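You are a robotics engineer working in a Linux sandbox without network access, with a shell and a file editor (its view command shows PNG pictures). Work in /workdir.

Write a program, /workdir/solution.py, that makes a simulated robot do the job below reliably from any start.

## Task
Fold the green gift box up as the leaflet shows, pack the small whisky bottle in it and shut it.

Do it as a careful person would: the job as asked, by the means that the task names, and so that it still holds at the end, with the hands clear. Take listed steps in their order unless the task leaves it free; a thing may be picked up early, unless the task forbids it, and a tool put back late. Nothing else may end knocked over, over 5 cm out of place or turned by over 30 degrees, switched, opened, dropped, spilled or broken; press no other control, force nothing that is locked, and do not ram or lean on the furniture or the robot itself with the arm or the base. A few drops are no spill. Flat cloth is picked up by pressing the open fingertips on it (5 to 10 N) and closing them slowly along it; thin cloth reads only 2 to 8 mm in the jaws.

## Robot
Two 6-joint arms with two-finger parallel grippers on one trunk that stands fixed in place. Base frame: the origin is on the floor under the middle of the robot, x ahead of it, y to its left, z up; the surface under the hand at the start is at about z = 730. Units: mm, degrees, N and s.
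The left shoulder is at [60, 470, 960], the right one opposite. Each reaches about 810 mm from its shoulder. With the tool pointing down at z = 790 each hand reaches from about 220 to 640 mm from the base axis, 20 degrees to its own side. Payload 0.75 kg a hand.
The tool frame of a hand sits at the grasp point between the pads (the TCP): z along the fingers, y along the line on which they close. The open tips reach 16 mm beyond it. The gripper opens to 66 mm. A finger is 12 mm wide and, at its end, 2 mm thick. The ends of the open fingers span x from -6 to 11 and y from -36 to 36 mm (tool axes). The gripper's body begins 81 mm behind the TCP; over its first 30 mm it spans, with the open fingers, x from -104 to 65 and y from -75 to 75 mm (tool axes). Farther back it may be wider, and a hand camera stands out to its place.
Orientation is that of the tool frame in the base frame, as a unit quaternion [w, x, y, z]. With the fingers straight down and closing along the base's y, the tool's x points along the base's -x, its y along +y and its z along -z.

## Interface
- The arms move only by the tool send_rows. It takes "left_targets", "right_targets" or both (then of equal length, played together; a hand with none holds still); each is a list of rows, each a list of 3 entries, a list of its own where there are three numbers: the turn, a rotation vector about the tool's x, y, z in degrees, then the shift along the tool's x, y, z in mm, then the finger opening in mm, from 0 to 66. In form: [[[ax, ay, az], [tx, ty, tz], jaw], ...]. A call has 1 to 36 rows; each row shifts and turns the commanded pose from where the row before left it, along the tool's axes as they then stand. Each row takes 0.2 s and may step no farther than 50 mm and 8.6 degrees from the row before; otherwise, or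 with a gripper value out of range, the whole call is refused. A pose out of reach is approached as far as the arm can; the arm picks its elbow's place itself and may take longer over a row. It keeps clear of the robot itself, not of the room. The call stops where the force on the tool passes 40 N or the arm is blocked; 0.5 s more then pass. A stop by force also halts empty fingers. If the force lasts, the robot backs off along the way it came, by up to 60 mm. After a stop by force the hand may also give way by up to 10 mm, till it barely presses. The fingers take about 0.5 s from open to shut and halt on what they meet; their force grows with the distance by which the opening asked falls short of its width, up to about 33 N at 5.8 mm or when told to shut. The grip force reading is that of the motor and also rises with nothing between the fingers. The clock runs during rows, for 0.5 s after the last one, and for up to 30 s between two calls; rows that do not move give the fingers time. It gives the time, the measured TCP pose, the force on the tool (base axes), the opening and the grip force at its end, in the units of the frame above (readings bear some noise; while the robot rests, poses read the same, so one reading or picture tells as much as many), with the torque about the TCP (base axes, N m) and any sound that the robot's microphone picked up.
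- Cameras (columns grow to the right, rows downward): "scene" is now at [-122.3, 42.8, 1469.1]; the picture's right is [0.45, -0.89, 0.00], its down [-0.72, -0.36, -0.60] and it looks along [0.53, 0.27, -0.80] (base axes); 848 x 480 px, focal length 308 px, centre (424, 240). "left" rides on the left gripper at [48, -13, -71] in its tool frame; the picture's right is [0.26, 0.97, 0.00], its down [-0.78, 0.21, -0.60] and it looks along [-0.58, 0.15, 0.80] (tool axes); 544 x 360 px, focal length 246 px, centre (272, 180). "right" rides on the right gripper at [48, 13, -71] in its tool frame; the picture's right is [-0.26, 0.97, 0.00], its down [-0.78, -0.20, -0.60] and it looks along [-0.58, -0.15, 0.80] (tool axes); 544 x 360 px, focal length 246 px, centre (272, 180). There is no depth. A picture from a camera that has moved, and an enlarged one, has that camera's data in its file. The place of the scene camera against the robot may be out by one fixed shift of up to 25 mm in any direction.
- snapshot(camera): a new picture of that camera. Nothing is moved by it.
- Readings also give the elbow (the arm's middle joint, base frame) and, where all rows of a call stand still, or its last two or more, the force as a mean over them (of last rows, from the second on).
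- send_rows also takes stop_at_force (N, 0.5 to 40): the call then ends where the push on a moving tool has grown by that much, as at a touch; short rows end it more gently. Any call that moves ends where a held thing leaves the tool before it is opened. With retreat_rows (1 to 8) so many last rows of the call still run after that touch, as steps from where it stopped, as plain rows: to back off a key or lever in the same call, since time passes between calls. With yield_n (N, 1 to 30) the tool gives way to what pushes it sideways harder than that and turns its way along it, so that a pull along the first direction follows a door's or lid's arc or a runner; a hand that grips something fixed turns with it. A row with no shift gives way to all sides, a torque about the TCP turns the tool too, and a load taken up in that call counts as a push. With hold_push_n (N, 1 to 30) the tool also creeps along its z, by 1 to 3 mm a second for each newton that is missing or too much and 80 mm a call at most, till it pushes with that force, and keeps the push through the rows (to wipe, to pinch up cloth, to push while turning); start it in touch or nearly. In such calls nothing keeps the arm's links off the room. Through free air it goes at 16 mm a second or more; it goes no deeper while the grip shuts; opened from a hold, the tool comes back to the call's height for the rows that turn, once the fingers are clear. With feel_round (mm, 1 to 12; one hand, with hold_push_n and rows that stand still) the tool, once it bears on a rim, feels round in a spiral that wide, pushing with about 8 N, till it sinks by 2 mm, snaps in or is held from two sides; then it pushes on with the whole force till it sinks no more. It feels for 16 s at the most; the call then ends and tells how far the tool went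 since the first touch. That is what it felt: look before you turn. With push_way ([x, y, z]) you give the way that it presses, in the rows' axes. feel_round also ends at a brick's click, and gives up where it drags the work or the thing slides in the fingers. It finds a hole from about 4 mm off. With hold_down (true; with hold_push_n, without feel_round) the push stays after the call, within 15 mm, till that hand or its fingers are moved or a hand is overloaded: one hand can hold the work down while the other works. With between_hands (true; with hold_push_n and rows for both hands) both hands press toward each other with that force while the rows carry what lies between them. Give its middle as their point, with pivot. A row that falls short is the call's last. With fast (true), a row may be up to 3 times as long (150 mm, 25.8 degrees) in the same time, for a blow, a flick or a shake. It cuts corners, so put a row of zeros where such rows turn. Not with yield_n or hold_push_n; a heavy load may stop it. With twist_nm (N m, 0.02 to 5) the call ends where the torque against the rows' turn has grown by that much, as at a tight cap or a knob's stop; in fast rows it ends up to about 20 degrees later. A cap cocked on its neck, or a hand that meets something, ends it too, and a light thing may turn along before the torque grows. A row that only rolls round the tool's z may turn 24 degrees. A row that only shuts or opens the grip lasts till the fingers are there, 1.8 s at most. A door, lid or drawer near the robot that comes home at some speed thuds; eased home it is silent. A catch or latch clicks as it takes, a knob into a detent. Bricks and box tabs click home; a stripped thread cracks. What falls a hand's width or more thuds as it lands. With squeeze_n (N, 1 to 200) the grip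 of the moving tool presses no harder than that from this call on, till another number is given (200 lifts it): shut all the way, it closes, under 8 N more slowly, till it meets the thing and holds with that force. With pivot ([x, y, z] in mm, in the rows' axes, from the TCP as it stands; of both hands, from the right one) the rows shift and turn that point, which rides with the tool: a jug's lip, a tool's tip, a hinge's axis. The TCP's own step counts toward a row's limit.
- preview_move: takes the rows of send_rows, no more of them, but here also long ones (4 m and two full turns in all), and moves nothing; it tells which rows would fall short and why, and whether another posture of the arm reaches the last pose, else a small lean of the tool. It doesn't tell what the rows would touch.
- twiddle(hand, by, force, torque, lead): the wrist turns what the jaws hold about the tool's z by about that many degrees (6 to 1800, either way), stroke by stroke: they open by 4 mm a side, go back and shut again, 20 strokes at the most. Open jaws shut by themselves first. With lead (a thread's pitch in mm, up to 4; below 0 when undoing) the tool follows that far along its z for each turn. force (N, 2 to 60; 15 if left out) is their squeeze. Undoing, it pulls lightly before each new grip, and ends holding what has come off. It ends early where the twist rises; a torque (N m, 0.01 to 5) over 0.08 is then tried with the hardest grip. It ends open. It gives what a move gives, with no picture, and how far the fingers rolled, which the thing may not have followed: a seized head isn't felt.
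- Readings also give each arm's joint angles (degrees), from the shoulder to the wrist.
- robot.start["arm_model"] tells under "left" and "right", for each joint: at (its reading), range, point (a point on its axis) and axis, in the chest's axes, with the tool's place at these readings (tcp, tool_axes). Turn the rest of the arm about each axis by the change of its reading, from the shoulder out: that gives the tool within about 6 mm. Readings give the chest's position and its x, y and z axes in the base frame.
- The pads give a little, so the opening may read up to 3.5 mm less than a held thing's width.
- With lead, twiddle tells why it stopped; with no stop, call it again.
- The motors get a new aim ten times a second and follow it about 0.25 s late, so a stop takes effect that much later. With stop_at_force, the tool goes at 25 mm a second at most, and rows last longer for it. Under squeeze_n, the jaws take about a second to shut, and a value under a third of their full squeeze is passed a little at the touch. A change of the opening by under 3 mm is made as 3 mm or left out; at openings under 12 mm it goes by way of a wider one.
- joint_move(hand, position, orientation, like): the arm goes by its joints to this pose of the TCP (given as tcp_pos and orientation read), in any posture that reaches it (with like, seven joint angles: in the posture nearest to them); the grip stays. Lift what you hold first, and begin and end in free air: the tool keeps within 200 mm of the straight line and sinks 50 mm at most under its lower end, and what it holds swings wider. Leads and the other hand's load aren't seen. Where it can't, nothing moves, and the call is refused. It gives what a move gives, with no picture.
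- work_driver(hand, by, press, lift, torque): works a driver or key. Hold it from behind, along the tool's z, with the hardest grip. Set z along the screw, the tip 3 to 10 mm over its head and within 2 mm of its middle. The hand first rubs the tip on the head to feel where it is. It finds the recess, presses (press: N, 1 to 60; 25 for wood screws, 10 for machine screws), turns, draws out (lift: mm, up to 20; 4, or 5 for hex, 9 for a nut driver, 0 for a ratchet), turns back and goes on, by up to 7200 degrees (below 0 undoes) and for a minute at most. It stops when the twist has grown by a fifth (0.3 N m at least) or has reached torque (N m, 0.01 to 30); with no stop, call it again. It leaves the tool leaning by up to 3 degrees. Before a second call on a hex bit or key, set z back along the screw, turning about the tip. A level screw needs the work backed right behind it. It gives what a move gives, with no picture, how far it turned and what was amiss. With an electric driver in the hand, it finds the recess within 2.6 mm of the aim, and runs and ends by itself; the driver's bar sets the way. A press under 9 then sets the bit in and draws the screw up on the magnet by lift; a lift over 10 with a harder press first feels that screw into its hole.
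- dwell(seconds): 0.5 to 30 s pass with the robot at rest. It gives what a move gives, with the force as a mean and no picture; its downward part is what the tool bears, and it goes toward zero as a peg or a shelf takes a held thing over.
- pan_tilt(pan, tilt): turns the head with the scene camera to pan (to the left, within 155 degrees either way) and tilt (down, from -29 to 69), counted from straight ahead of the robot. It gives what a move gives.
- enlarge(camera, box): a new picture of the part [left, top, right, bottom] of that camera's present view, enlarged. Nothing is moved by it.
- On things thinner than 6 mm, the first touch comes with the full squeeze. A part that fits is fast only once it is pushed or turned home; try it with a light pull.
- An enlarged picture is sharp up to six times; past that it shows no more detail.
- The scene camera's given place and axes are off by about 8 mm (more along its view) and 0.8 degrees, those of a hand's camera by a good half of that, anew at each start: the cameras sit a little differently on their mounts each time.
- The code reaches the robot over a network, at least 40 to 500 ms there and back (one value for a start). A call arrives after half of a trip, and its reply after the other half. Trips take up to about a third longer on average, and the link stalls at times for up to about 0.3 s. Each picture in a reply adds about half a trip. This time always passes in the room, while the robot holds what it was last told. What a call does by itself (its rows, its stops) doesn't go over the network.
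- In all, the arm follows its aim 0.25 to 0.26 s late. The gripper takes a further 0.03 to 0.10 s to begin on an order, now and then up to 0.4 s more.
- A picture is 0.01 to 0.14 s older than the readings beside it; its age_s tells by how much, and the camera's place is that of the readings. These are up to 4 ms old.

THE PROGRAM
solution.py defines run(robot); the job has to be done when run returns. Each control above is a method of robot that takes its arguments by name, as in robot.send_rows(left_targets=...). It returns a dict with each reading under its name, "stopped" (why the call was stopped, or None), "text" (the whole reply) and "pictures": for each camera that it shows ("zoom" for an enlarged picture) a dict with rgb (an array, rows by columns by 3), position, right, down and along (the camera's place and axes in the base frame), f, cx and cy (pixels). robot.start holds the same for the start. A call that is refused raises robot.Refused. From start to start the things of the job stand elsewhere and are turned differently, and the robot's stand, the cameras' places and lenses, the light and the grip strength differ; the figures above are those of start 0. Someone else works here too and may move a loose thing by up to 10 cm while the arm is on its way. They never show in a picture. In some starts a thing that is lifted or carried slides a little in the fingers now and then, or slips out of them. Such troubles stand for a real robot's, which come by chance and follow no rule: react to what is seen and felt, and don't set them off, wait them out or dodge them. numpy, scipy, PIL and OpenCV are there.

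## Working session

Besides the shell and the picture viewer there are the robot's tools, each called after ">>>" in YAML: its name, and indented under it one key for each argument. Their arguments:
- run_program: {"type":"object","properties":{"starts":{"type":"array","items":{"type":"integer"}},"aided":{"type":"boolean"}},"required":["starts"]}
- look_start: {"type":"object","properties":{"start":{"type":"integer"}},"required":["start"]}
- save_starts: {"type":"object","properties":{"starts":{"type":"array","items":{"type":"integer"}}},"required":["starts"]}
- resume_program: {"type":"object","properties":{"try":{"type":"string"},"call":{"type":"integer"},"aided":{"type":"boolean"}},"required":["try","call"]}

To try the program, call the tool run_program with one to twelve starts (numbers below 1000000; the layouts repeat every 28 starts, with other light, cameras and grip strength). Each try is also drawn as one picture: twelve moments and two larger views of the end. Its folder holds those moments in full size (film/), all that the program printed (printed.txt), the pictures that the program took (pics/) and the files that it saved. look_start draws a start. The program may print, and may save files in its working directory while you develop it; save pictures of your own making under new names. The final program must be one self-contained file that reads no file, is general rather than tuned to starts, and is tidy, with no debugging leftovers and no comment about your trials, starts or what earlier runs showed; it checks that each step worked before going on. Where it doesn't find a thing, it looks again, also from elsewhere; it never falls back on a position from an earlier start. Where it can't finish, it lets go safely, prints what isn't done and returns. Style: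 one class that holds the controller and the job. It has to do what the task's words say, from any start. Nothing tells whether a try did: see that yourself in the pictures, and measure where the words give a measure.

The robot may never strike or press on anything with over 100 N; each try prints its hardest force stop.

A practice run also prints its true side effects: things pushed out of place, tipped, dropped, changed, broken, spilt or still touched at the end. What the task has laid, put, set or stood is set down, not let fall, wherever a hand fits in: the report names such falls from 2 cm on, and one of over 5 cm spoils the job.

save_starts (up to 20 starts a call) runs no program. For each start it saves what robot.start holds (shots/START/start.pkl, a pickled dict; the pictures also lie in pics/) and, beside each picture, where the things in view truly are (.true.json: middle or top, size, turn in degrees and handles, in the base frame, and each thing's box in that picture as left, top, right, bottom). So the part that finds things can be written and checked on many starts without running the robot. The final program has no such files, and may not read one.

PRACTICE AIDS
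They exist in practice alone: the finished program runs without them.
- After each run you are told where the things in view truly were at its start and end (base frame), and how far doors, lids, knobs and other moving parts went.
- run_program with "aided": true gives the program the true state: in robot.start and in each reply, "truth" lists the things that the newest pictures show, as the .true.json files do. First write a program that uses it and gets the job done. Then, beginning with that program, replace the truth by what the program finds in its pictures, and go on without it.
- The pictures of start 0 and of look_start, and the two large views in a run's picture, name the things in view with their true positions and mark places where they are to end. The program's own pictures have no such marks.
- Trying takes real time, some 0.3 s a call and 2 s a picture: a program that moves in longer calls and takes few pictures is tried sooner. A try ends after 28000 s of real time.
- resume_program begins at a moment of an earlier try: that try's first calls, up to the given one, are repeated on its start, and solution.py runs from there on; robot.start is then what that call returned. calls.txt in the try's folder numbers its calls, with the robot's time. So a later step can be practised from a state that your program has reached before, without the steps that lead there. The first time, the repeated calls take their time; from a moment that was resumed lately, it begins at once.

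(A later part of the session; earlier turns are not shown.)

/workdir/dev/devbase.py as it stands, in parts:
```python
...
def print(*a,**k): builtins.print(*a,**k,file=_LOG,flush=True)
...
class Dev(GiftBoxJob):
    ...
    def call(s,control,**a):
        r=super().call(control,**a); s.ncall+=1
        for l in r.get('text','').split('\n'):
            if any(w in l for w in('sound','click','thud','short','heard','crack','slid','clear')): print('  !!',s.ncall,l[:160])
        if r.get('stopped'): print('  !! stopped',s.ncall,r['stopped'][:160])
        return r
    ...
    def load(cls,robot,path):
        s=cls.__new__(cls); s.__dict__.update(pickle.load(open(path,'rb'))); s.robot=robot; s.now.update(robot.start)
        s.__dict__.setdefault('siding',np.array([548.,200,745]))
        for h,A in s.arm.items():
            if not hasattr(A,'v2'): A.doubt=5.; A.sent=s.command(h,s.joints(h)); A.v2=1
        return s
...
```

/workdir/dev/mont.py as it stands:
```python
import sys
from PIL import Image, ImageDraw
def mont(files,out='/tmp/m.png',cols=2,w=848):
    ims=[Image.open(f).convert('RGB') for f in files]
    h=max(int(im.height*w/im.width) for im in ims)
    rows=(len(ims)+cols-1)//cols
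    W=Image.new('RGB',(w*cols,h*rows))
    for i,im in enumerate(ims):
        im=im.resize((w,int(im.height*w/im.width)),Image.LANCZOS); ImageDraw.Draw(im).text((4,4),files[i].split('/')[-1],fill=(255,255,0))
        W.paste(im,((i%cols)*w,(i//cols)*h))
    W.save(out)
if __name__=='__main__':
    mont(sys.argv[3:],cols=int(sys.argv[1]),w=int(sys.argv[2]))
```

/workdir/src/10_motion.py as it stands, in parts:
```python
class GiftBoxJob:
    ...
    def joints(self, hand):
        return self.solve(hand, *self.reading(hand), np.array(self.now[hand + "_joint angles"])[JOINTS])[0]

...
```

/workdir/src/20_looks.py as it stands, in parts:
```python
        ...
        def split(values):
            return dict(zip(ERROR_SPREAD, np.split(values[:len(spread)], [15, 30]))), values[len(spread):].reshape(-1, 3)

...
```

```bash
cd /workdir; ./ov 061 | sed -E 's/#[0-9]+ (pl|front|back|right ears|left ears|right side|left side|right wing|left wing|lid and tuck) 0;//g' | cut -c1-900; grep -h " still " runs/061_*/log.txt | grep scene | sed -E 's/ +/ /g' | cut -d' ' -f4-9 | paste -sd';'
```

```text
--- 061_start29: #33 lay 0;#47 lay 1;#75 pl 1;#392 pack 0;#411 lid 0;  !! stopped 421 stopped in row 19 (right hand): the held thing left the tool; the commanded pose is now the measured one;lid: the tuck flap does not fold;#431 lid 1;END OK 476 t 1133.2 
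--- 061_start30: #36 lay 0;#50 lay 1;#77 pl 1;#401 pack 0;pack: the bottle has been moved;#413 pack 1;#417 lay 0;#448 lid 0;END OK 489 t 984.6 
--- 061_start32: #36 lay 0;#51 lay 1;#80 pl 1;#404 pack 0;#423 lid 0;END OK 454 t 1103.4 
--- 061_start33: #33 lay 0;#48 lay 1;#74 pl 1;#336 pl 1;#432 pack 0;#451 lid 0;END OK 475 t 1049.8 
--- 061_start34: #36 lay 0;#51 lay 1;#80 pl 1;#95 pl 2;#114 pl 3;#130 pl 4;#433 pack 0;pack: the bottle has been moved;#460 pack 1;#464 lay 0;#493 lid 0;END OK 519 t 1000.5 
--- 061_start35: #33 lay 0;#49 lay 1;#76 pl 1;#94 pl 2;#113 pl 3;#422 pack 0;#444 lid 0;END OK 495 t 971.2 
--- 061_start36: #32 lay 0;#46 lay 1;#74 pl 1;#89 pl 2;#105 pl 3;#409 pack 0;#430 lid 0;  !! stopped 444 stopped in row 12 (right hand): the held thing left the tool; the commanded pose is now the measured one;lid: the tuck flap does not fold;#457 lid 1;lid: the tuck flap does not fold;END OK 494 t 1184.7 
--- 061_start37: #35 lay 0;#49 lay 1;#76 pl 1;#93 pl 2;#109 pl 3;#125 pl 4;#428 pack 0;#447 lid 0;END OK 478 t 1157.8 
--- 061_start38: #33 lay 0;#50 lay 1;#76 pl 1;#147 front 1;#173 front 2;#412 pl 1;#425 pl 2;#436 pl 3;#449 pl 4;#460 pl 5;#473 pl 6;#485 pl 7;#498 pl 8;right wing: pl did not come right;#514 right wing 1;#527 pl 1;#540 pl 2;#553 pl 3;#566 pl 4;#579 pl 5;#592 pl 6;#604 pl 7;#617 pl 8;right wing: pl did not come right;#633 right wing 2;#646 pl 1;#659 pl 2;#670 pl 3;#717 pl 1;#730 pl 2;#741 pl 3;#754 pl 4;#767 pl 5;#780 pl 6;#791 pl 7;#804 pl 8;#852 pl 1;#865 pl 2;#878 pl 3;#891 pl 4;#904 pl 5;#917 pl 6;#929 pl 7;#968 pack 0;#990 lid 0;  !! stopped 1002 stopped in row 19 (right hand): the held thing left the tool; the commanded pose is now the measured one;lid: the tuck flap does not fold;#1012 lid 1;#1025 pl 1;#1038 pl 2;#1051 pl 3;#1064 pl 4;#1077 pl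 5;#1090 pl 6;#1103 pl 7;#1116 pl 8;lid: pl did not come right;#1132 lid 2;#1145 pl 1;END OK 1194 t 2086.2 
--- 061_start39: #36 lay 0;#51 lay 1;#79 pl 1;#96 pl 2;#412 pack 0;#431 lid 0;END OK 459 t 910.5 
--- 061_start41: #36 lay 0;#51 lay 1;#77 pl 1;#93 pl 2;#112 pl 3;#131 pl 4;#436 pack 0;#468 lid 0;END OK 501 t 1102.6 
--- 061_start44: #33 lay 0;#47 lay 1;#73 pl 1;#89 pl 2;#387 pack 0;#409 lid 0;  !! stopped 420 stopped in row 17 (right hand): the held thing left the tool; the commanded pose is now the measured one;lid: the tuck flap does not fold;#430 lid 1;END OK 468 t 1086.2 
[65. 88.] 0.578 [ 0.1 0.;[58. 71.] 0.492 [-2.2 -2.6 0.;[32. 84.] 0.288 [ 1.7 -0.5;[-7. 0.] 0.0 [ 41.8 -33.;[47. 82.] 0.431 [-2.3 -0.4 0.;[52. 78.] 0.435 [-1.6 -0.3 0.;[52. 85.] 0.452 [-0.2 0.1 0.;[49. 54.] 0.477 [-3.4 -0.5 0.;[25. 86.] 0.215 [ 0.3 0.2;[42. 70.] 0.367 [-2.7 -0.1 0.;[29. 91.] 0.266 [-0.2 0.1 0.;[-7. 0.] 0.0 [ 27.5 -37.2;[37. 71.] 0.31 [-2.3 -0.1 0.;[38. 68.] 0.327 [-2. -0.1 0.;[69. 83.] 0.576 [-0.2 -0. 0.;[70. 87.] 0.669 [-1. -0.1 0.;[33. 94.] 0.312 [-0.1 -0.1 0.;[29. 74.] 0.373 [-3.5 0.2 0.;[31. 69.] 0.222 [ 0. -0.4;[46. 74.] 0.359 [-0.4 -0.1 0.;[71. 89.] 0.642 [ 0.2 -0.2;[56. 71.] 0.545 [-1.7 -0.5 0.;[68. 68.] 0.466 [ 0. -0.1;[56. 72.] 0.494 [-1.2 -0.4 0.;[36. 90.] 0.331 [-0.3 0.2 0.;[37. 71.] 0.428 [-2.9 -2.7 0.;[66. 86.] 0.589 [ 0.4 -0.2;[66. 82.] 0.565 [-0.6 -0.2 0.
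```

```bash
cd /workdir && for s in 36; do echo "--- $s"; sed -n '/== lid and tuck 0/,$p' runs/061_start$s/log.txt | grep -v -E "find_bottle|move_bottle|set_down|grasp|pinch|release|slide_box|bottle \[|press" | sed -E 's/ +/ /g; s/\{.*//' | cut -c1-170; done
```

```text
--- 36
#388 == lid and tuck 0
#394 box [392.1 20.8 -90.4] err [-4.6 0.7 -0.2] | 
#399 fold_tuck lid=-68 tuck=104 r at [ 28.3 128.5 97.9] miss [ 0.3 -0.7 0.3] E [-0.8 -1.6 -3.1] w 0.9
#400 fold_tuck lid=-34 tuck=58 r at [ 28.6 94.2 146.7] miss [ 0.6 -0.1 -2.9] E [ 0.5 -0.6 1.6] w 0.9
#409 box [391. 20.5 -90.1] err [-4.5 1. 0.3] lid:-31/nan tuck:54/53 | 
#409 == packing the bottle 0
#418 still scene [29. 74.] 0.373 [-3.5 0.2 0. 2.8 0. ]
#418 still left [46. 41.] 0.256 [-0.7 1. 0. 2. 0. ]
#423 box [390.2 19.9 -89.9] err [-5.1 0.4 0.6] | 
#430 box [388.8 20.5 -89.6] err [-5.2 0.6 0.4] | 
#430 == lid 0
#437 shut_lid back=92 lid=48 r at [ -0.5 -42.6 93.2] miss [-0.5 0.5 3.1] E [-0.8 -0.3 -3. ] w 66.0
#438 box [387.8 20.5 -90. ] err [-5.6 0.6 0.3] | 
 !! stopped 444 stopped in row 12 (right hand): the held thing left the tool; the commanded pose is now the measured one
#445 play play lid=11 tuck=56 r at [ 0.3 -22.9 86.8] miss [ 0.3 6.2 11.8] E [-2.7 2.8 -9.4] w 25.5
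#445 shut_lid r at [ 0.3 -22.9 86.8] miss [ 0.3 6.2 11.8] E [-2.7 2.8 -9.4] w 25.5
lid: the tuck flap does not fold
#457 box [325.6 26.1 -91.6] err [-4.4 0.6 0.6] lid:7/11 tuck:49/48 | tuck=48 (6 looks)
#457 == lid 1
#457 == placing the box 0
#470 box [393.3 22.3 -91.2] err [-5.2 0.5 0.6] | 
#476 shut_lid lid=50 r at [ -1.4 -43.7 91.3] miss [-1.4 -0.7 1.2] E [ 0.3 -0.6 -1.2] w 66.0
#477 box [392.4 20.4 -91.6] err [-6. -1.4 0.2] | 
#485 shut_lid lid=31 tuck=119 r at [ -6.7 -23.2 90.9] miss [-6.7 5.8 15.9] E [ 0.3 1.8 -9.9] w 33.3
lid: the tuck flap does not fold
#494 box [387.7 26.8 -91.1] err [30.7 -2.7 0.3] lid:93/20 tuck:4/69 | lid=20 tuck=69 
END OK 494 t 1184.7 
```

```bash
cd /workdir && for s in 29 38 44 30 32 33 34 35 37 39 41; do echo "--- $s"; sed -n '/== lid 0/,$p' runs/061_start$s/log.txt | grep -E "shut_lid|lid:|stopped" | sed -E 's/ +/ /g; s/\{.*//; s/shut_lid //; s/\(right hand.*//' | cut -c1-150; done
```

```text
--- 29
#415 back=92 lid=50 r at [ -1.2 -43.4 90.9] miss [-1.2 -0.4 0.7] E [ 0.4 -0.7 -0.9] w 66.0
 !! stopped 421 stopped in row 19 
#422 r at [ -2.5 -26.5 85.8] miss [-2.5 2.6 10.8] E [-1.8 3.2 -9.1] w 24.8
lid: the tuck flap does not fold
#431 box [379.1 0.9 -81.7] err [2.8 0.4 0. ] lid:23/26 tuck:67/67 | lid=26 tuck=67 
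#449 lid=51 r at [ -0.7 -43.5 92.1] miss [-0.7 -0.5 2. ] E [-0.5 -0.3 -2.2] w 65.6
#458 lid=58 tuck=127 r at [ -1.3 -30.7 74.7] miss [-1.3 -1.6 -0.3] E [ 0.4 1.6 -1.7] w 23.5
#459 lid=75 tuck=122 r at [ -0.6 -36.5 52.2] miss [-0.6 -0.5 -1.1] E [ 0.7 1.1 -2. ] w 26.5
#460 lid=91 tuck=89 r at [ 3.6 -53. 39.9] miss [ 3.6 0.7 -1.7] E [-1.3 0.3 -5.5] w 37.8
#476 box [381.7 9.9 -88.5] err [ 1.7 -0.1 0. ] lid:88/91 tuck:85/nan | 
--- 38
#994 back=92 lid=53 r at [ -1.8 -43.5 91. ] miss [-1.8 -0.5 0.9] E [ 0.6 -0.8 -0.9] w 66.0
 !! stopped 1002 stopped in row 19 
#1003 r at [ -3.3 -24.8 86.2] miss [-3.3 4.2 11.1] E [-1.1 2.5 -9.1] w 25.3
lid: the tuck flap does not fold
#1012 box [374.6 -14.2 -86. ] err [-3.9 1.3 0.1] lid:24/27 tuck:59/56 | lid=27 tuck=56 
lid: placing the box did not come right
#1132 box [389.8 -25.3 -85.2] err [-3.8 2.5 -0.6] lid:20/23 tuck:56/57 | 
#1166 lid=55 r at [ 1.4 -44.2 90.1] miss [ 1.4 -1.1 -0. ] E [-1.2 0.2 -1.6] w 65.8
#1175 lid=62 tuck=129 r at [ -0.2 -31. 72.6] miss [-0.2 -2. -2.5] E [ 0.4 1.4 -0.4] w 24.4
#1176 lid=78 tuck=126 r at [ 0.2 -36.3 50.8] miss [ 0.2 -0.3 -2.5] E [ 0.9 0.6 -0.8] w 26.0
#1177 lid=91 tuck=88 r at [ 4.1 -54.8 43.3] miss [ 4.1 -1.1 1.7] E [-3. 1.8 -9.2] w 35.9
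#1194 box [383.2 -13.6 -83.9] err [-3.8 2.9 0.3] lid:89/92 tuck:87/nan | 
--- 44
#413 back=92 lid=51 r at [ -0.2 -44.6 90.1] miss [-0.2 -1.5 0. ] E [-0.3 -0.2 -1. ] w 65.9
 !! stopped 420 stopped in row 17 
#421 r at [ -4.7 -26.1 86.4] miss [-4.7 3. 11.3] E [-0.7 2.6 -9. ] w 23.4
lid: the tuck flap does not fold
#430 box [370.2 -4. -83.5] err [ 3.9 2. -0.2] lid:22/nan tuck:62/63 | tuck=63 
#446 lid=51 r at [ -0.9 -43.4 91.1] miss [-0.9 -0.4 1. ] E [ 0. -0.5 -1.3] w 65.6
#455 lid=63 tuck=120 r at [ -1.1 -33.7 73.4] miss [-1.1 -4.6 -1.7] E [-0.2 2.6 -1.7] w 25.0
#456 lid=77 r at [ 1.3 -36.6 48.8] miss [ 1.3 -0.6 -4.5] E [0.9 0.5 0.2] w 26.2
#460 lid=90 tuck=90 r at [ 1.8 -50.6 41.1] miss [ 1.8 3.1 -0.5] E [-0.1 -0.6 -0.9] w 37.1
#468 box [382.6 -2.1 -87.4] err [3.2 2.2 0.2] lid:88/90 tuck:86/nan | 
--- 30
#466 back=92 lid=52 r at [ 0.3 -44. 89.7] miss [ 0.3 -1. -0.4] E [-0.3 -0.3 -0.7] w 66.0
#475 lid=64 tuck=118 r at [ -1.3 -34.8 72.1] miss [-1.3 -5.8 -2.9] E [-0. 2.6 -0.9] w 24.5
#476 lid=78 r at [ -0.2 -38.8 49.6] miss [-0.2 -2.8 -3.6] E [ 0.6 1.4 -0.8] w 26.2
#481 lid=91 tuck=88 r at [ 2.2 -52.6 41. ] miss [ 2.2 1.1 -0.6] E [-0.7 0. -1.1] w 38.5
#489 box [385. -7.3 -86.6] err [1.7 0.2 0.3] lid:85/91 tuck:83/nan | 
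--- 32
#427 back=92 lid=52 r at [ -2.4 -44.9 91.2] miss [-2.4 -1.8 1.1] E [ 0.6 -0.5 -1.1] w 65.8
#436 lid=60 tuck=122 r at [ -3.2 -33.1 73.3] miss [-3.2 -4. -1.7] E [ 1.5 1.5 -0.4] w 24.7
#437 lid=76 r at [ -2.2 -38. 52. ] miss [-2.2 -2. -1.3] E [ 1.3 1.2 -1.6] w 26.0
#438 lid=91 tuck=88 r at [ 2.1 -53.7 40.3] miss [ 2.1 0. -1.3] E [-0.7 0.2 -5.4] w 35.6
#454 box [377.3 -11.6 -91.3] err [-2.7 -1.1 0.1] lid:90/91 tuck:84/nan | 
--- 33
#455 back=92 lid=52 r at [ -1.9 -42.9 90.9] miss [-1.9 0.1 0.8] E [ 1. -1.1 -0.6] w 66.0
#464 lid=60 tuck=123 r at [ -3.2 -32. 74. ] miss [-3.2 -2.9 -1.1] E [ 1.5 1.3 -0.7] w 25.7
#465 lid=76 tuck=119 r at [ -2.6 -39. 52.2] miss [-2.6 -3. -1.1] E [ 1.1 1.6 -2. ] w 26.1
#466 lid=91 tuck=89 r at [ 2.9 -51.3 40.9] miss [ 2.9 2.4 -0.7] E [-0.8 -0.2 -5.8] w 36.0
#475 box [381.1 -2.3 -88.7] err [ 0.1 -0.1 -0.1] lid:88/91 tuck:85/nan | 
--- 34
#500 back=92 lid=52 r at [ -0.9 -43.6 91.5] miss [-0.9 -0.5 1.4] E [-0.2 -0.4 -1.8] w 65.6
#508 lid=59 tuck=124 r at [ -1.4 -32. 75.3] miss [-1.4 -2.9 0.3] E [-0.3 2.4 -2.7] w 24.2
#509 lid=77 tuck=121 r at [ -0.9 -38.2 50.8] miss [-0.9 -2.2 -2.4] E [ 0.8 1.3 -1.3] w 25.6
#510 lid=91 tuck=88 r at [ 4.2 -55.6 41.3] miss [ 4.2 -1.9 -0.3] E [-2.7 1.6 -7.5] w 38.2
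#519 box [384.5 -1.4 -87.1] err [ 7.2 -0.6 -0.2] lid:89/91 tuck:86/nan | 
--- 35
#465 back=92 lid=51 r at [ -0.8 -44. 89.7] miss [-0.8 -0.9 -0.4] E [ 0.4 -0.7 -0.1] w 65.9
#474 lid=60 tuck=120 r at [ -2.8 -33.3 73.7] miss [-2.8 -4.3 -1.3] E [ 0.9 1.9 -1.1] w 24.6
#475 lid=77 r at [ -0.1 -38.3 49.3] miss [-0.1 -2.3 -4. ] E [ 1. 1. -0.4] w 25.9
#480 lid=89 tuck=91 r at [ -0.4 -53.3 42.7] miss [-0.4 0.4 1.1] E [-0.1 0. -1.6] w 37.8
#495 box [387.3 -6. -89.5] err [-5.2 1.5 0.1] lid:89/91 tuck:84/nan | 
--- 37
#451 back=92 lid=50 r at [ -2.1 -42.9 91.4] miss [-2.1 0.2 1.3] E [ 0.9 -1.1 -0.9] w 65.9
#460 lid=61 tuck=115 r at [ -3.8 -32.8 74.6] miss [-3.8 -3.7 -0.4] E [ 1.4 1.6 -1.2] w 25.4
#461 lid=75 r at [ -2.7 -37.5 51.7] miss [-2.7 -1.5 -1.5] E [ 1.9 0.7 -1.1] w 26.5
#462 lid=91 tuck=88 r at [ 2.2 -52.7 39.3] miss [ 2.2 1. -2.3] E [-0.3 -0.2 -4.5] w 36.3
#478 box [379.8 19. -89.5] err [-2.6 2.8 0.2] lid:90/91 tuck:84/nan | 
--- 39
#435 back=92 lid=49 r at [ -2.1 -43.3 92.9] miss [-2.1 -0.3 2.8] E [ 0.2 -0.6 -2.2] w 65.8
#441 lid=61 tuck=115 r at [ -2. -33.5 74.2] miss [-2. -4.5 -0.8] E [ 0.1 2.4 -2. ] w 25.1
#442 lid=76 r at [ -1.7 -38.4 51.3] miss [-1.7 -2.4 -1.9] E [ 1. 1.3 -1.6] w 26.6
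#443 lid=91 tuck=88 r at [ 3.6 -53.8 39.6] miss [ 3.6 -0.1 -2. ] E [-1.5 0.6 -5.5] w 38.1
#459 box [389.7 16.2 -86.4] err [-1.8 -2.8 -0.2] lid:86/91 tuck:85/nan | 
--- 41
#473 back=92 lid=51 r at [ -1.6 -44.3 90.2] miss [-1.6 -1.3 0.1] E [ 0.7 -0.7 -0.4] w 65.9
#482 lid=62 tuck=120 r at [ -2.2 -33.8 73.7] miss [-2.2 -4.7 -1.4] E [ 0.4 2.2 -1.5] w 24.2
#483 lid=78 tuck=117 r at [ 0.2 -38.9 49. ] miss [ 0.2 -2.9 -4.2] E [ 0.6 1.4 -0.7] w 26.2
#487 lid=91 tuck=88 r at [ 0.5 -52.9 40.4] miss [ 0.5 0.8 -1.2] E [ 0.3 -0.3 -1.1] w 38.4
#501 box [384.7 15.9 -88.4] err [ 3.2 -2.6 -0.2] lid:87/91 tuck:86/nan | 
```

```bash
cd /workdir && sed -n '/#399/,/#449/p' runs/061_start38/log.txt | sed -E 's/ +/ /g' | cut -c1-150; grep "^cal" runs/061_start38/log.txt; python3 -c "
import pickle; d=pickle.load(open('runs/061_start38/state_412.pkl','rb')); print(d['place'],d['box'],d['crease'])"
```

```text
#399 box [393.4 -64.2 -90.4] err [-2.6 1.4 -0.4] lid:-1/-0 | 
#399 == right wing 0
#399 == placing the box 0
#407 set_jaw pinch ri=82 rt=97 r at [ 54.7 -51.7 27.9] miss [ 2.7 -0.7 -2.9] E [-0.9 0.4 1.4] w 1.4
#408 slide_box r at [ 53.6 -51.3 28.6] miss [ 1.6 -0.3 -2.2] E [-0.2 -0. 1.3] w 1.2
#409 set_jaw release r at [ 53.8 -50. 28.5] miss [ 1.8 1. -2.3] E [ 0.6 -0.7 2. ] w 26.2
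#412 box [392.4 -17. -92.6] err [-0.6 0.5 -2.6] | 
#412 == placing the box 1
#420 set_jaw pinch r at [ 52.9 -51.6 29.1] miss [ 0.9 -0.6 -1.7] E [ 0.3 -0. 1.3] w 1.6
#421 slide_box r at [ 51.9 -51.6 29.1] miss [-0.1 -0.6 -1.7] E [ 1.9 -0.8 2.5] w 1.6
#422 set_jaw release r at [ 50.7 -51.5 30.1] miss [-1.3 -0.5 -0.7] E [ 2.6 -1. 2.4] w 26.5
#425 box [389.1 -16.6 -90.2] err [-3.9 0.5 -0.2] | 
#425 == placing the box 2
#431 set_jaw pinch r at [ 53.1 -52. 29. ] miss [ 1.1 -1. -1.8] E [-0.3 0.2 1. ] w 1.6
#432 slide_box r at [ 53.2 -52. 29.3] miss [ 1.2 -1. -1.5] E [-0.8 0.5 0.3] w 1.6
#433 set_jaw release r at [ 52.1 -50.7 29.9] miss [ 0.1 0.3 -0.9] E [ 1.1 -0.7 1.5] w 25.8
#436 box [393.5 -15.7 -92.8] err [-16.8 2.6 9.5] | 
#436 == placing the box 3
#444 set_jaw pinch r at [ 54.3 -51.4 28. ] miss [ 2.3 -0.4 -2.8] E [-0.8 0.2 1.3] w 1.6
#445 slide_box r at [ 54. -51.7 28.3] miss [ 2. -0.7 -2.5] E [-0.7 0.3 1.1] w 1.6
#446 set_jaw release r at [ 53.4 -51.8 28.9] miss [ 1.4 -0.8 -1.9] E [-0.6 0.3 0.8] w 25.5
#449 box [389.8 -17.1 -91.7] err [-17.1 2.3 9.6] | 
cal [ 408.9 -186.4 -112.1] [11] rms max 1.4 [-0.7, -0.0, -0.1, 1.9, 2.3, -0.7] [-1.9, -0.3, 0.2, 4.6, 1.3, -0.9]
cal [387.7 -43.3 -93.6] [11, 11] rms max 2.2 [-0.7, 0.0, -0.1, 2.0, 2.3, -0.6] [-1.7, 0.2, 0.1, 4.6, 1.1, -0.8]
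[388.    -0.75] [392.38533176 -16.99990573 -92.60995117] {'front': 90, 'back': 90, 'lid': np.float64(-1.0763468178762339), 'tuck': 0.0, 'left front ear': 90, 'left back ear': 90, 'left outer': 90, 'left top': 90, 'left inner': 90, 'left wing': 0.0, 'right front ear': 90, 'right back ear': 90, 'right outer': 90, 'right top': 90, 'right inner': 90, 'right wing': 0.0}
```

```bash
cd /workdir && cat mz; ls runs/061_start38/pics | wc -l; python3 - <<'E'
import os,json
d='/workdir/runs/061_start38/'
print(open(d+'calls.txt').read().split('\n')[411:437])
fs=sorted(f for f in os.listdir(d+'pics') if f.endswith('png')); print(len(fs), fs[150:200])
E
```

```text
#!/bin/bash
# mz N cols width : montage of the last N zoom pictures of the last run
rm -f /tmp/m.png; python3 /workdir/dev/mont.py ${2:-3} ${3:-520} $(ls $(ls -d /workdir/runs/* | tail -1)/pics/*zoom.png | tail -$1)
476
['412 838.6 s enlarge', '413 841.3 s send_rows', '414 841.5 s enlarge', '415 844.1 s send_rows', '416 844.9 s send_rows', '417 845.7 s send_rows', '418 846.5 s send_rows', '419 847.4 s send_rows', '420 848.8 s send_rows', '421 850.6 s send_rows', '422 852.0 s send_rows', '423 854.9 s send_rows', '424 857.9 s send_rows', '425 858.0 s enlarge', '426 860.8 s send_rows', '427 860.9 s enlarge', '428 863.5 s send_rows', '429 864.3 s send_rows', '430 865.3 s send_rows', '431 866.7 s send_rows', '432 868.5 s send_rows', '433 870.0 s send_rows', '434 872.8 s send_rows', '435 875.6 s send_rows', '436 875.7 s enlarge', '437 878.5 s send_rows']
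238 ['484_zoom.png', '486_zoom.png', '497_zoom.png', '499_zoom.png', '508_zoom.png', '510_zoom.png', '522_zoom.png', '524_zoom.png', '534_zoom.png', '536_zoom.png', '548_zoom.png', '550_zoom.png', '561_zoom.png', '562_zoom.png', '563_left.png', '564_right.png', '566_zoom.png', '577_zoom.png', '579_zoom.png', '591_zoom.png', '593_zoom.png', '604_zoom.png', '606_zoom.png', '617_zoom.png', '619_zoom.png', '631_zoom.png', '633_zoom.png', '644_zoom.png', '646_zoom.png', '656_zoom.png', '658_zoom.png', '670_zoom.png', '672_zoom.png', '683_zoom.png', '684_zoom.png', '685_left.png', '686_right.png', '688_zoom.png', '699_zoom.png', '701_zoom.png', '713_zoom.png', '715_zoom.png', '724_zoom.png', '726_zoom.png', '737_zoom.png', '739_zoom.png', '743_zoom.png', '757_zoom.png', '758_left.png', '759_right.png']
```

```bash
cd /workdir && python3 - <<'E'
import os,json
d='/workdir/runs/061_start38/'
fs=sorted((f for f in os.listdir(d+'pics') if f.endswith('png')),key=lambda f:int(f.split('_')[0]))
calls=[l.split()[0] for l in open(d+'calls.txt') if 'enlarge' in l or 'snapshot' in l]
print(len(fs),len(calls)); m=dict(zip(calls[::-1],fs[::-1])); print([m[c] for c in('412','414','425','427','436','438')])
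os.system('python3 dev/mont.py 3 520 '+' '.join(d+'pics/'+m[c] for c in('412','414','425','427','436','438')))
E
cat > dev/pic.py <<'E'
# pic.py rundir cols width call... : montage of the pictures taken by these calls
import os,sys
d=sys.argv[1]+'/'
fs=sorted((f for f in os.listdir(d+'pics') if f.endswith('png')),key=lambda f:int(f.split('_')[0]))
calls=[l.split()[0] for l in open(d+'calls.txt') if 'enlarge' in l or 'snapshot' in l]
m=dict(zip(calls[::-1],fs[::-1])); sel=[m[c] for c in sys.argv[4:] if c in m]; print(sel)
os.system(f'python3 /workdir/dev/mont.py {sys.argv[2]} {sys.argv[3]} '+' '.join(d+'pics/'+f for f in sel))
E
```

```text
238 235
['459_zoom.png', '461_zoom.png', '472_zoom.png', '474_zoom.png', '484_zoom.png', '486_zoom.png']
```

View /tmp/m.png

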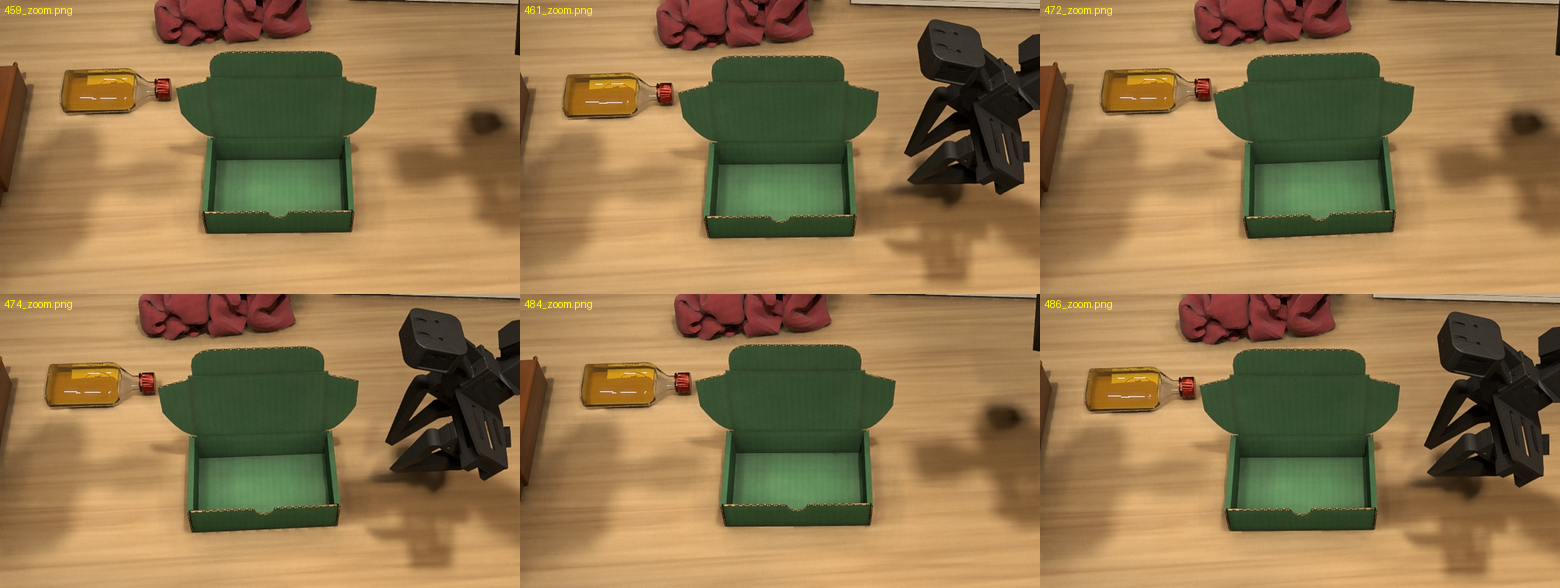

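```bash
cd /workdir && python3 - <<'E'
import pickle,numpy as np
np.set_printoptions(precision=1,suppress=True,linewidth=200)
for r,a,b in(('060_start55',176,182),('061_start36',436,450),('061_start36',483,490),('061_start29',414,427)):
  print(r)
  for e in pickle.load(open(f'runs/{r}/joints.pkl','rb')):
    if a<e['n']<b: print(e['n'],e['h'],e['by'][:2],'miss',e['miss'],'q-sent',e['q']-e['sent'],'doubt %.2f'%e['doubt'],e['F'])
E
sed -n '/== front 0/,/== back 0/p' runs/061_start38/log.txt | grep -v "go bear" | sed -E 's/ +/ /g' | cut -c1-150;  grep -H "pry fold_front" runs/061_*/log.txt | grep -v "at \[ [56]" | sed -E 's/ +/ /g; s/runs.061_//; s/.log.txt//' | cut -c1-170
```

```text
060_start55
177 right ['go', 'pry'] miss [ 2.1 -1.  -3.1] q-sent [ 1.   2.4  0.8  0.5  0.1 -0. ] doubt 0.33 [-2.6, -0.2, -3.9]
179 right ['let_go', 'ensure'] miss [0. 0. 0.] q-sent [-0.3  0.6  0.7 -0.1 -0.1  0.3] doubt 9.00 [-0.7, -2.1, -1.4]
180 right ['withdraw', 'let_go'] miss [ 1.4 -0.2  7.1] q-sent [-0.5  0.6  1.2 -0.  -0.4  0.2] doubt 9.00 [-1.0, -0.6, -3.5]
181 right ['withdraw', 'let_go'] miss [-0.8 -0.7  5.9] q-sent [ 0.3  1.3  0.  -0.1 -0.1  0.2] doubt 0.98 [4.8, 3.0, 0.1]
061_start36
437 right ['shut_lid', '<lambda>'] miss [0.5 0.5 3.1] q-sent [-0.6  2.  -0.4  0.1  0.3 -0.4] doubt 0.33 [6.2, 6.8, 0.3]
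439 left ['approach', 'hold'] miss [ 1.  -0.   1.8] q-sent [-0.3  0.7  0.4 -0.6  0.4  0.7] doubt 0.33 [-6.6, 4.9, 1.9]
440 left ['settle', 'approach'] miss [ 1.7 -1.1  1.1] q-sent [-0.3  0.7 -0.2 -0.2 -0.1  0.1] doubt 0.33 [3.3, -1.3, 2.2]
441 left ['settle', 'approach'] miss [0.3 0.6 0.1] q-sent [ 0.1  0.8 -0.1  0.2  0.1 -0.6] doubt 0.33 [-2.2, 1.7, 2.0]
442 left ['go', 'press'] miss [ 0.7  4.9 -3.9] q-sent [-0.4 -0.2  0.3  0.7  0.1 -0. ] doubt 0.33 [-2.5, 4.3, 13.6]
443 left ['go', 'press'] miss [ 0.7  5.  -4.1] q-sent [-0.1 -0.6 -0.2  1.6  0.1 -0.1] doubt 0.33 [-2.3, 2.8, 15.1]
445 right ['play', 'play'] miss [ 6.2 -0.3 11.8] q-sent [-0.3  0.7  0.   0.4 -0.1 -0.5] doubt 9.00 [4.6, 9.8, -2.8]
445 right ['shut_lid', '<lambda>'] miss [ 6.2 -0.3 11.8] q-sent [-0.3  0.7  0.   0.4 -0.1 -0.5] doubt 9.00 [4.6, 9.8, -2.8]
446 right ['let_go', 'ensure'] miss [ 1.9  1.5 13.5] q-sent [ 0.2  0.9 -0.1  0.2  0.4  0. ] doubt 9.00 [1.2, 6.5, -2.4]
447 right ['withdraw', 'let_go'] miss [-0.4  0.7 14.2] q-sent [-0.2  0.9  0.5 -0.2  0.2  0. ] doubt 9.00 [0.9, 0.7, -4.1]
448 right ['withdraw', 'let_go'] miss [0.6 0.6 9.4] q-sent [ 0.3  1.4 -0.1 -0.   0.2  0.2] doubt 0.98 [5.4, 2.6, 0.2]
449 left ['let_go', 'ensure'] miss [ 1.  -1.4  0.7] q-sent [-0.3  0.7  0.7  0.1 -0.2 -0.2] doubt 9.00 [-1.3, 1.1, -1.5]
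061_start36
484 left ['go', 'press'] miss [-1.7  4.6 -4.1] q-sent [ 0.1 -0.7 -0.1  1.3 -0.1  0.3] doubt 0.35 [2.0, -1.5, 13.6]
485 right ['shut_lid', '<lambda>'] miss [ 6.   6.6 15.9] q-sent [ 0.3  1.1 -1.1 -0.6  0.1 -1.1] doubt 0.36 [4.2, 9.1, 5.2]
486 right ['let_go', 'ensure'] miss [0.6 3.  5.7] q-sent [-0.2  1.9  0.4  0.1  0.1  0.3] doubt 0.36 [-1.1, -2.8, -2.2]
487 right ['withdraw', 'let_go'] miss [ 0.   0.1 -1.9] q-sent [-0.4  2.4  0.9  0.  -0.2  0.7] doubt 0.36 [2.0, 0.7, -3.7]
488 right ['withdraw', 'let_go'] miss [-1.2  1.4 -1.8] q-sent [ 0.5  1.5  0.2 -0.1 -0.3  0.5] doubt 0.34 [5.6, 3.5, 0.1]
489 left ['let_go', 'ensure'] miss [-2.8  0.6  0.8] q-sent [-0.   2.   0.2 -0.6  0.2  0.1] doubt 0.35 [2.6, -2.2, -2.9]
061_start29
415 right ['shut_lid', '<lambda>'] miss [-0.4  1.2  0.7] q-sent [-0.6  0.6 -0.3  0.2 -0.1 -0.5] doubt 0.33 [1.4, 1.1, 2.7]
417 left ['approach', 'hold'] miss [1.1 1.1 1.1] q-sent [-0.4  0.7  0.6 -0.4  0.3  0.3] doubt 0.33 [-6.5, 4.9, 2.2]
418 left ['settle', 'approach'] miss [0.9 0.3 0.7] q-sent [-0.4  0.7 -0.2 -0.1  0.2  0.1] doubt 0.33 [-1.8, 3.1, 2.7]
419 left ['go', 'press'] miss [-0.5  4.6 -3.4] q-sent [-0.3 -0.2  0.2  0.7  0.5  0.3] doubt 0.33 [-8.9, 9.4, 12.8]
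420 left ['go', 'press'] miss [-0.4  4.6 -3.4] q-sent [-0.  -0.5 -0.4  1.6  0.3  0.2] doubt 0.33 [1.3, -1.4, 14.9]
422 right ['play', 'play'] miss [ 2.6  2.5 10.8] q-sent [ 0.7  1.  -0.4  0.5  0.3 -0.3] doubt 9.00 [0.7, 4.8, -2.0]
422 right ['shut_lid', '<lambda>'] miss [ 2.6  2.5 10.8] q-sent [ 0.7  1.  -0.4  0.5  0.3 -0.3] doubt 9.00 [0.7, 4.8, -2.0]
423 right ['let_go', 'ensure'] miss [ 1.9  2.8 13. ] q-sent [ 0.1  1.   0.3  0.4  0.3 -0.4] doubt 9.00 [-0.2, 2.0, -2.4]
424 right ['withdraw', 'let_go'] miss [ 0.   0.1 11.8] q-sent [-0.3  0.8  1.  -0.3 -0.3  0.5] doubt 9.00 [-0.4, -0.9, -4.1]
425 right ['withdraw', 'let_go'] miss [0.9 0.5 8.1] q-sent [ 0.3  1.4 -0.1 -0.1  0.1  0.2] doubt 0.98 [5.9, 3.8, -0.6]
426 left ['let_go', 'ensure'] miss [ 1.1 -1.2  1.7] q-sent [-0.3  0.7  0.4 -0.2  0.2  0.2] doubt 9.00 [-2.3, 2.2, -1.4]
#123 == front 0
#127 go press l at [-18.5 27.6 8. ] miss [-2.5 -0.4 0.7] E [ 3.9 2.4 -10.9] w 34.3
#128 go press l at [-18.2 27.2 8. ] miss [-2.2 -0.8 0.7] E [ -0.1 0. -18. ] w 33.8
#129 box [387.8 -43.9 -93.7] err [-5.3 0.7 0.2] | 
#131 pry fold_front r at [ 59.8 -64.7 4.7] miss [ 1.8 -4.2 2.4] E [-3. 5.7 -7.8] w 66.0
#132 go pry r at [ 58.4 -58.5 6.1] miss [0.4 2. 2.9] E [-1.2 3.2 -3.8] w 66.0
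#133 pry fold_front r at [ 24.8 -60.2 12.4] miss [-1.2 0.3 3.1] E [-2.3 3.7 -4.9] w 66.0
#135 fold_front r at [31. -5.1 13.2] miss [ 5. 0.9 -3.8] E [-0.8 0.3 -0.5] w 28.3
#139 fold_front r at [ 25.6 -31.2 48.1] miss [-0.4 1.2 -0.4] E [ 0.8 -0.9 1.1] w 63.7
#147 box [389.2 -44.7 -92.5] err [-5.8 0.8 0.2] front:2/nan lfe:0/nan rfe:1/0 | 
#147 == front 1
#149 go press l at [-16.2 27.9 8. ] miss [-0.2 -0.1 0.7] E [ 1. 0.6 -9. ] w 34.3
#150 go press l at [-15.9 27.7 7.9] miss [ 0.1 -0.3 0.6] E [ -0.4 -0.2 -17.7] w 33.8
#151 box [390. -46. -92.6] err [-5.2 0.6 0.2] | 
#153 pry fold_front r at [ 58.5 -65.3 4.8] miss [ 0.5 -4.8 2.5] E [-2.4 5.8 -7.6] w 66.0
#154 go pry r at [ 58.6 -58.5 5.4] miss [0.6 2. 2.2] E [-1. 3.1 -2.9] w 64.9
#155 go pry r at [ 58.7 -58.3 5.6] miss [0.7 2.1 1.4] E [-0.6 2.8 -1.7] w 64.9
#156 go pry r at [ 58.7 -58.3 5.7] miss [0.7 2.1 0.5] E [-0.2 2.5 -0.3] w 64.9
#157 go pry r at [ 58.7 -58.3 5.7] miss [ 0.7 2.1 -0.5] E [0.3 2.1 1.1] w 64.9
#158 go pry r at [ 58.7 -58.4 5.7] miss [ 0.7 2. -1.5] E [0.7 1.9 2.6] w 64.9
#159 go pry r at [ 58.9 -58.2 6.7] miss [ 0.9 2.3 -1.5] E [0.7 1.8 2.6] w 64.6
#160 pry fold_front front=0 r at [ 23.4 -60. 12. ] miss [-2.6 0.5 2.7] E [-1.3 3.2 -3.7] w 64.4
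#162 fold_front r at [29.6 -4.9 11.8] miss [ 3.6 0.7 -4. ] E [ 0.2 -0.4 0.4] w 28.3
#165 fold_front r at [ 25.6 -31.9 47.9] miss [-0.4 0.6 -0.5] E [ 0.7 -0.7 1. ] w 64.2
#173 box [391.6 -46.3 -91.3] err [-5.4 1.2 0.1] front:1/nan lfe:1/nan rfe:0/0 | 
#173 == front 2
#178 go press l at [-17.9 26.7 8. ] miss [-1.9 -1.3 0.6] E [ 4.1 2.5 -11. ] w 34.3
#179 go press l at [-17.6 26.2 7.9] miss [-1.6 -1.8 0.5] E [ -0.1 0. -17.9] w 33.8
#180 box [391.6 -46.6 -91.3] err [-5.5 1. 0.2] | 
#183 pry fold_front r at [ 59.1 -64.4 4.6] miss [ 1.1 -3.9 2.4] E [-2.5 5.6 -7.4] w 66.0
#184 go pry r at [ 59. -59.3 5.2] miss [1. 1.2 2. ] E [-1.2 3.4 -3. ] w 64.9
#185 go pry r at [ 59. -59.3 5.2] miss [1. 1.2 1. ] E [-0.8 3.1 -1.6] w 64.9
#186 go pry r at [ 59. -59.3 5.2] miss [1. 1.2 0. ] E [-0.3 2.7 -0.1] w 64.9
#187 go pry r at [ 59. -59.2 5.3] miss [ 1. 1.3 -0.9] E [0.1 2.4 1.3] w 64.9
#188 go pry r at [ 59. -59.3 5.7] miss [ 1. 1.2 -1.5] E [0.4 2.2 2.1] w 64.9
#189 go pry r at [ 58.7 -59.1 6.5] miss [ 0.7 1.3 -1.7] E [0.7 2. 2.6] w 64.9
#190 pry fold_front r at [ 42.6 -58.4 11.5] miss [16.6 2.1 2.3] E [-11.7 7.6 -12.3] w 65.8
#192 fold_front front=154 lfe=-37 rfe=-37 r at [25.9 -7.8 23. ] miss [-0.1 -2.4 8.4] E [ -5.3 6.6 -14.7] w 27.8
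#201 fold_front front=97 lfe=-45 rfe=-45 r at [ 26.4 -31.9 47.2] miss [ 0.4 0.5 -1.2] E [ 0.6 -0.7 1.5] w 64.4
#209 box [398.4 -43.8 -89.9] err [-5.4 1.1 0.1] front:101/97 lfe:-45/-45 rfe:-45/-45 | 
#209 == back 0
start29:#132 pry fold_front r at [ 29.6 -59.4 8.4] miss [ 3.6 1.1 -0.9] E [-3. 3.2 -1.9] w 66.0
start30:#134 pry fold_front r at [ 30.6 -58.5 9.4] miss [4.6 1.9 0.1] E [-3.7 3.4 -3.2] w 66.0
start32:#138 pry fold_front r at [ 27.4 -59.7 8.7] miss [ 1.4 0.7 -0.6] E [-1.7 2.7 -0.9] w 66.0
start33:#137 pry fold_front r at [ 29.4 -59.6 10.3] miss [3.4 0.9 1. ] E [-3.9 3.8 -4.1] w 66.0
start34:#187 pry fold_front r at [ 29.5 -59.2 10. ] miss [3.5 1.3 0.7] E [-3.7 3.6 -3.6] w 66.0
start35:#170 pry fold_front front=5 r at [ 28. -59.6 8.5] miss [ 2. 0.9 -0.8] E [-1.9 2.6 -0.7] w 65.9
start36:#161 pry fold_front r at [ 27.8 -59.2 7.3] miss [ 1.8 1.3 -1.9] E [-1.4 2.5 0.1] w 66.0
start37:#182 pry fold_front r at [ 27.9 -58.7 7.6] miss [ 1.9 1.8 -1.7] E [-1.6 2.6 -0.4] w 65.9
start38:#133 pry fold_front r at [ 24.8 -60.2 12.4] miss [-1.2 0.3 3.1] E [-2.3 3.7 -4.9] w 66.0
start38:#160 pry fold_front front=0 r at [ 23.4 -60. 12. ] miss [-2.6 0.5 2.7] E [-1.3 3.2 -3.7] w 64.4
start38:#190 pry fold_front r at [ 42.6 -58.4 11.5] miss [16.6 2.1 2.3] E [-11.7 7.6 -12.3] w 65.8
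start39:#151 pry fold_front r at [ 27.9 -59.9 8. ] miss [ 1.9 0.6 -1.3] E [-1.9 2.9 -0.7] w 66.0
start41:#187 pry fold_front front=5 r at [ 26.2 -59.7 9.3] miss [0.2 0.8 0. ] E [-1.4 2.8 -1.4] w 65.9
start44:#144 pry fold_front r at [ 32.2 -58.9 8.4] miss [ 6.2 1.6 -0.9] E [-4.1 3.6 -2.7] w 65.9
```

```bash
cd /workdir && sed -n '1,168p' src/05_vision.py; python3 dev/pic.py runs/061_start36 3 520 477 492 493 494 452 457
```

```text
# -------------------------------------------------------------------- pictures

def view_of(picture):
    """A picture's camera, and its colours taken against the table top's, which cancels the light and the colour cast."""
    red, green, blue = cv2.split(cv2.GaussianBlur(picture["rgb"].astype(np.float32), (0, 0), .8) + 4)
    chroma = np.log([green / red, green / blue])
    woody = (np.abs(chroma.T - WOOD).T < .18).all(axis=0) & (red > 70) & (red < 250)
    wood, light = (np.median(chroma[:, woody], axis=1), np.median(red[woody])) if woody.sum() > 999 else (WOOD, 150.)
    excess = green * np.float32(np.exp(-wood[0])) - red
    greener, yellower = (chroma.T - np.float32(wood)).T
    bright = np.maximum(red, green) / np.float32(light)
    pale = np.clip((greener - yellower - .12) / .1, 0, 1) * (greener < .33) * (bright > .65)
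    excess[red > 252] = greener[red > 252] = yellower[red > 252] = 0
    card = (greener > .3) & (yellower > -.2)
    warm = (greener < .15) & (yellower - greener > -.11) & (bright > .3) | (red > 220)
    return SimpleNamespace(
        position=np.array(picture["position"], float), axes=nearest_rotation(np.c_[picture["right"], picture["down"], picture["along"]]),
        focus=picture["f"], centre=np.array([picture["cx"], picture["cy"]]) - .5,
        greener=greener, yellower=yellower, bright=bright, excess=excess, vote=card.astype(np.float32) - warm,
        amber=np.clip((yellower - .15) / .25, 0, 1), pale=pale, red=np.clip((-greener - .25) / .3, 0, 1),
        seams=cv2.GaussianBlur(cv2.morphologyEx(np.clip(greener, 0, .5), cv2.MORPH_BLACKHAT, np.ones((9, 9))), (0, 0), 1.5))


def project(view, points):
    ahead = (points - view.position) @ view.axes
    return ahead[..., :2] / np.maximum(ahead[..., 2:], 5) * view.focus + view.centre


def sample(image, pixels):
    return cv2.remap(image, np.atleast_2d(pixels).reshape(len(pixels), -1, 2).astype(np.float32), None,
                     cv2.INTER_LINEAR).reshape(pixels.shape[:-1])


def paint(shape, polygons):
    mask = np.zeros(shape, np.uint8)
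    for polygon in polygons:
        cv2.fillPoly(mask, [np.round(np.clip(polygon, -9999, 9999) * 8).astype(np.int32)], 1, shift=3)
    return mask


def placed(state):
    """Turns and shifts of all panels for a state: x, y, yaw, rise, two tilts, and the angles of the CREASES."""
    rots, shifts = map(np.array, zip(*fold(dict(zip(CREASES, state[6:]))).values()))
    whole = turn([state[4], state[5], 0]) @ turn([0, 0, state[2]])
    return whole @ rots, shifts @ whole.T + [state[0], state[1], TABLE + state[3]]


def carry(places, panels, points):
    return np.einsum("nij,nj->ni", places[0][panels], points) + places[1][panels]


def faces(places):
    """Corners of all panels in the base frame."""
    return [np.c_[outline, np.full(len(outline), CARD / 2)] @ rot.T + shift
            for (_, _, outline), rot, shift in zip(PANELS.values(), *places)]


def border():
    """Points round all panels of the flat blank, with their panels and outward normals, and which lie on cut edges."""
    rows = []
    for number, (name, (parent, _, outline)) in enumerate(PANELS.items()):
        joined = [np.float32(other[2]) for key, other in PANELS.items() if key == parent or other[0] == name]
        for a, b in zip(np.array(outline), np.roll(outline, -1, axis=0)):
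            count, outward = int(np.linalg.norm(b - a) / 3), unit([b[1] - a[1], a[0] - b[0]])
            for point in np.linspace(a, b, count + 2)[1:-1] if count > 1 else []:
                cut = all(cv2.pointPolygonTest(other, tuple(point + outward / 2), False) < 0 for other in joined)
                rows.append((number, [*point, 0], [*outward, 0], cut))
    return map(np.array, zip(*rows))


RIM_PANEL, RIM, RIM_OUT, RIM_CUT = border()
SHEETS = np.array([paint((512, 512), [np.array(outline) + 256]) for _, _, outline in PANELS.values()])


def hidden(view, places, points):
    """Which points have a panel between them and the camera."""
    eye, ends = (np.einsum("pji,pnj->pni", places[0], spots - places[1][:, None]) - CARD / 2 * UP
                 for spots in (view.position, points))
    part = ends[..., 2:] / (ends - eye + 1e-9)[..., 2:]
    x, y, _ = np.clip(ends + part * (eye - ends) + 256.5, 0, 511).astype(int).T
    return ((SHEETS[np.arange(len(SHEETS)), y, x] > 0) & (part[..., 0].T > .008) & (part[..., 0].T < 1)).any(axis=1)


def edge_marks(view, state, reach):
    """Points of the box's silhouette, and where green gives way to the table within `reach` pixels of each."""
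    places = placed(state)
    inner_face = ((view.position - places[1]) * places[0][:, :, 2]).sum(axis=1) > 0
    points = RIM + np.outer(inner_face[RIM_PANEL] * CARD, UP)
    pixels, along, beyond = (project(view, carry(places, RIM_PANEL, points + step))
                             for step in (0, cross(RIM_OUT, UP), RIM_OUT))
    normals = unit((along - pixels)[:, ::-1] * [1, -1])
    normals *= np.sign(((beyond - pixels) * normals).sum(axis=1, keepdims=True))
    mask = paint(view.vote.shape, [project(view, face) for face in faces(places)])
    outer = (sample(mask, pixels[:, None] + normals[:, None] * [[4], [7]]) == 0).all(axis=1)
    steps = np.arange(-reach - 7, reach + 8)
    lines = pixels[:, None] + normals[:, None] * steps[:, None]
    vote, excess = sample(view.vote, lines), sample(view.excess, lines)
    middle = np.arange(7, len(steps) - 7)
    half = (excess[:, middle - 2] + excess[:, middle + 3]) / 2
    falls = (excess[:, middle] > half) & (excess[:, middle + 1] <= half)
    falls &= (vote[:, middle - 2] + vote[:, middle - 4] > 1.4) & (vote[:, middle + 5] + vote[:, middle + 7] < -1.4)
    found = steps[middle] + (excess[:, middle] - half) / np.maximum(excess[:, middle] - excess[:, middle + 1], 1e-3)
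    found = np.where(falls, found, 999.)
    found = found[np.arange(len(found)), np.abs(found).argmin(axis=1)]
    keep = outer & (found < 999)
    return RIM_PANEL[keep], points[keep], (pixels + normals * found[:, None])[keep], normals[keep]


def fit(views, state, spread, reaches=(16, 10, 6, 3, 3)):
    """Draws a state onto the box's silhouettes. Gives it with its covariance and the number of edge points that agree."""
    free, prior, state = np.flatnonzero(spread), state, state.copy()
    for reach in reaches:
        marks = [edge_marks(view, state, reach) for view in views]

        def misfit(trial):
            places = placed(trial)
            return np.concatenate([((project(view, carry(places, panels, points)) - pixels) * normals).sum(axis=1)
                                   for view, (panels, points, pixels, normals) in zip(views, marks)])

        left = begin = misfit(state)
        slopes = np.array([misfit(state + .1 * step) - begin for step in np.eye(len(state))[free]]).T * 10
        for scale in np.geomspace(reach, reach / 4, 6):
            weighted = slopes.T / (1 + (left / scale) ** 2) ** 2 / EDGE_NOISE ** 2
            covariance = np.linalg.inv(weighted @ slopes + np.diag(spread[free] ** -2.))
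            step = covariance @ ((prior - state)[free] / spread[free] ** 2 - weighted @ begin)
            left = begin + slopes @ step
        state[free] += step
    return state, covariance, int((np.abs(left) < 1.2).sum())


def search(view, state, yaws):
    """Finds the box anywhere on the table, turned by one of the yaws, by matching its shape to what is green."""
    ground = sample(view.vote, project(view, GROUND))
    best = -np.inf, state
    for yaw in yaws:
        trial = np.r_[state[:2], yaw, state[3:]]
        shadows = [view.position + (face - view.position) * (TABLE - view.position[2]) / (face[:, 2:] - view.position[2])
                   for face in faces(placed(trial))]
        shape = paint((201, 201), [(shadow[:, 1::-1] - state[1::-1]) / GRID + 100 for shadow in shadows])
        match = cv2.filter2D(ground, -1, shape.astype(np.float32), borderType=cv2.BORDER_CONSTANT)
        trial[:2] = GROUND.reshape(-1, 3)[match.argmax(), :2]
        best = max(best, (match.max(), trial), key=lambda entry: entry[0])
    return best[1]


def likeness(view, state):
    """How well a state covers what is green, and has its brown cut edges on the seams that cross the green."""
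    places = placed(state)
    cover = paint(view.vote[::2, ::2].shape, [project(view, face) / 2 for face in faces(places)])
    points = carry(places, RIM_PANEL, RIM + CARD / 2 * UP)
    outward = carry(places, RIM_PANEL, RIM + CARD / 2 * UP + RIM_OUT) - points
    shown = RIM_CUT & ((unit(view.position - points) * outward).sum(axis=1) > .1) & ~hidden(view, places, points)
    pixel = np.linalg.norm(view.position - places[1][0]) / view.focus
    return view.vote[::2, ::2][cover > 0].sum() * (2 * pixel) ** 2 + 60 * sample(view.seams, project(view, points[shown])).sum()


def scan(views, state, ranges):
    """Tries crease after crease through its range of angles, lid and tuck flap also together, and keeps the likeliest."""
    for names in [("lid", "tuck")] * ("tuck" in ranges) + [(name,) for name in ranges] * 2:
        grid = list(product(*[np.arange(ranges[name][0], ranges[name][1] + 1, 4.5 * len(names) - 2) for name in names]))
        trials = np.tile(state, (len(grid), 1))
        trials[:, [6 + CREASES.index(name) for name in names]] = grid
        state = max(trials, key=lambda trial: sum(likeness(view, trial) for view in views))
    return state


['531_zoom.png', '547_zoom.png', '548_left.png', '549_right.png', '505_zoom.png', '510_right.png']
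```

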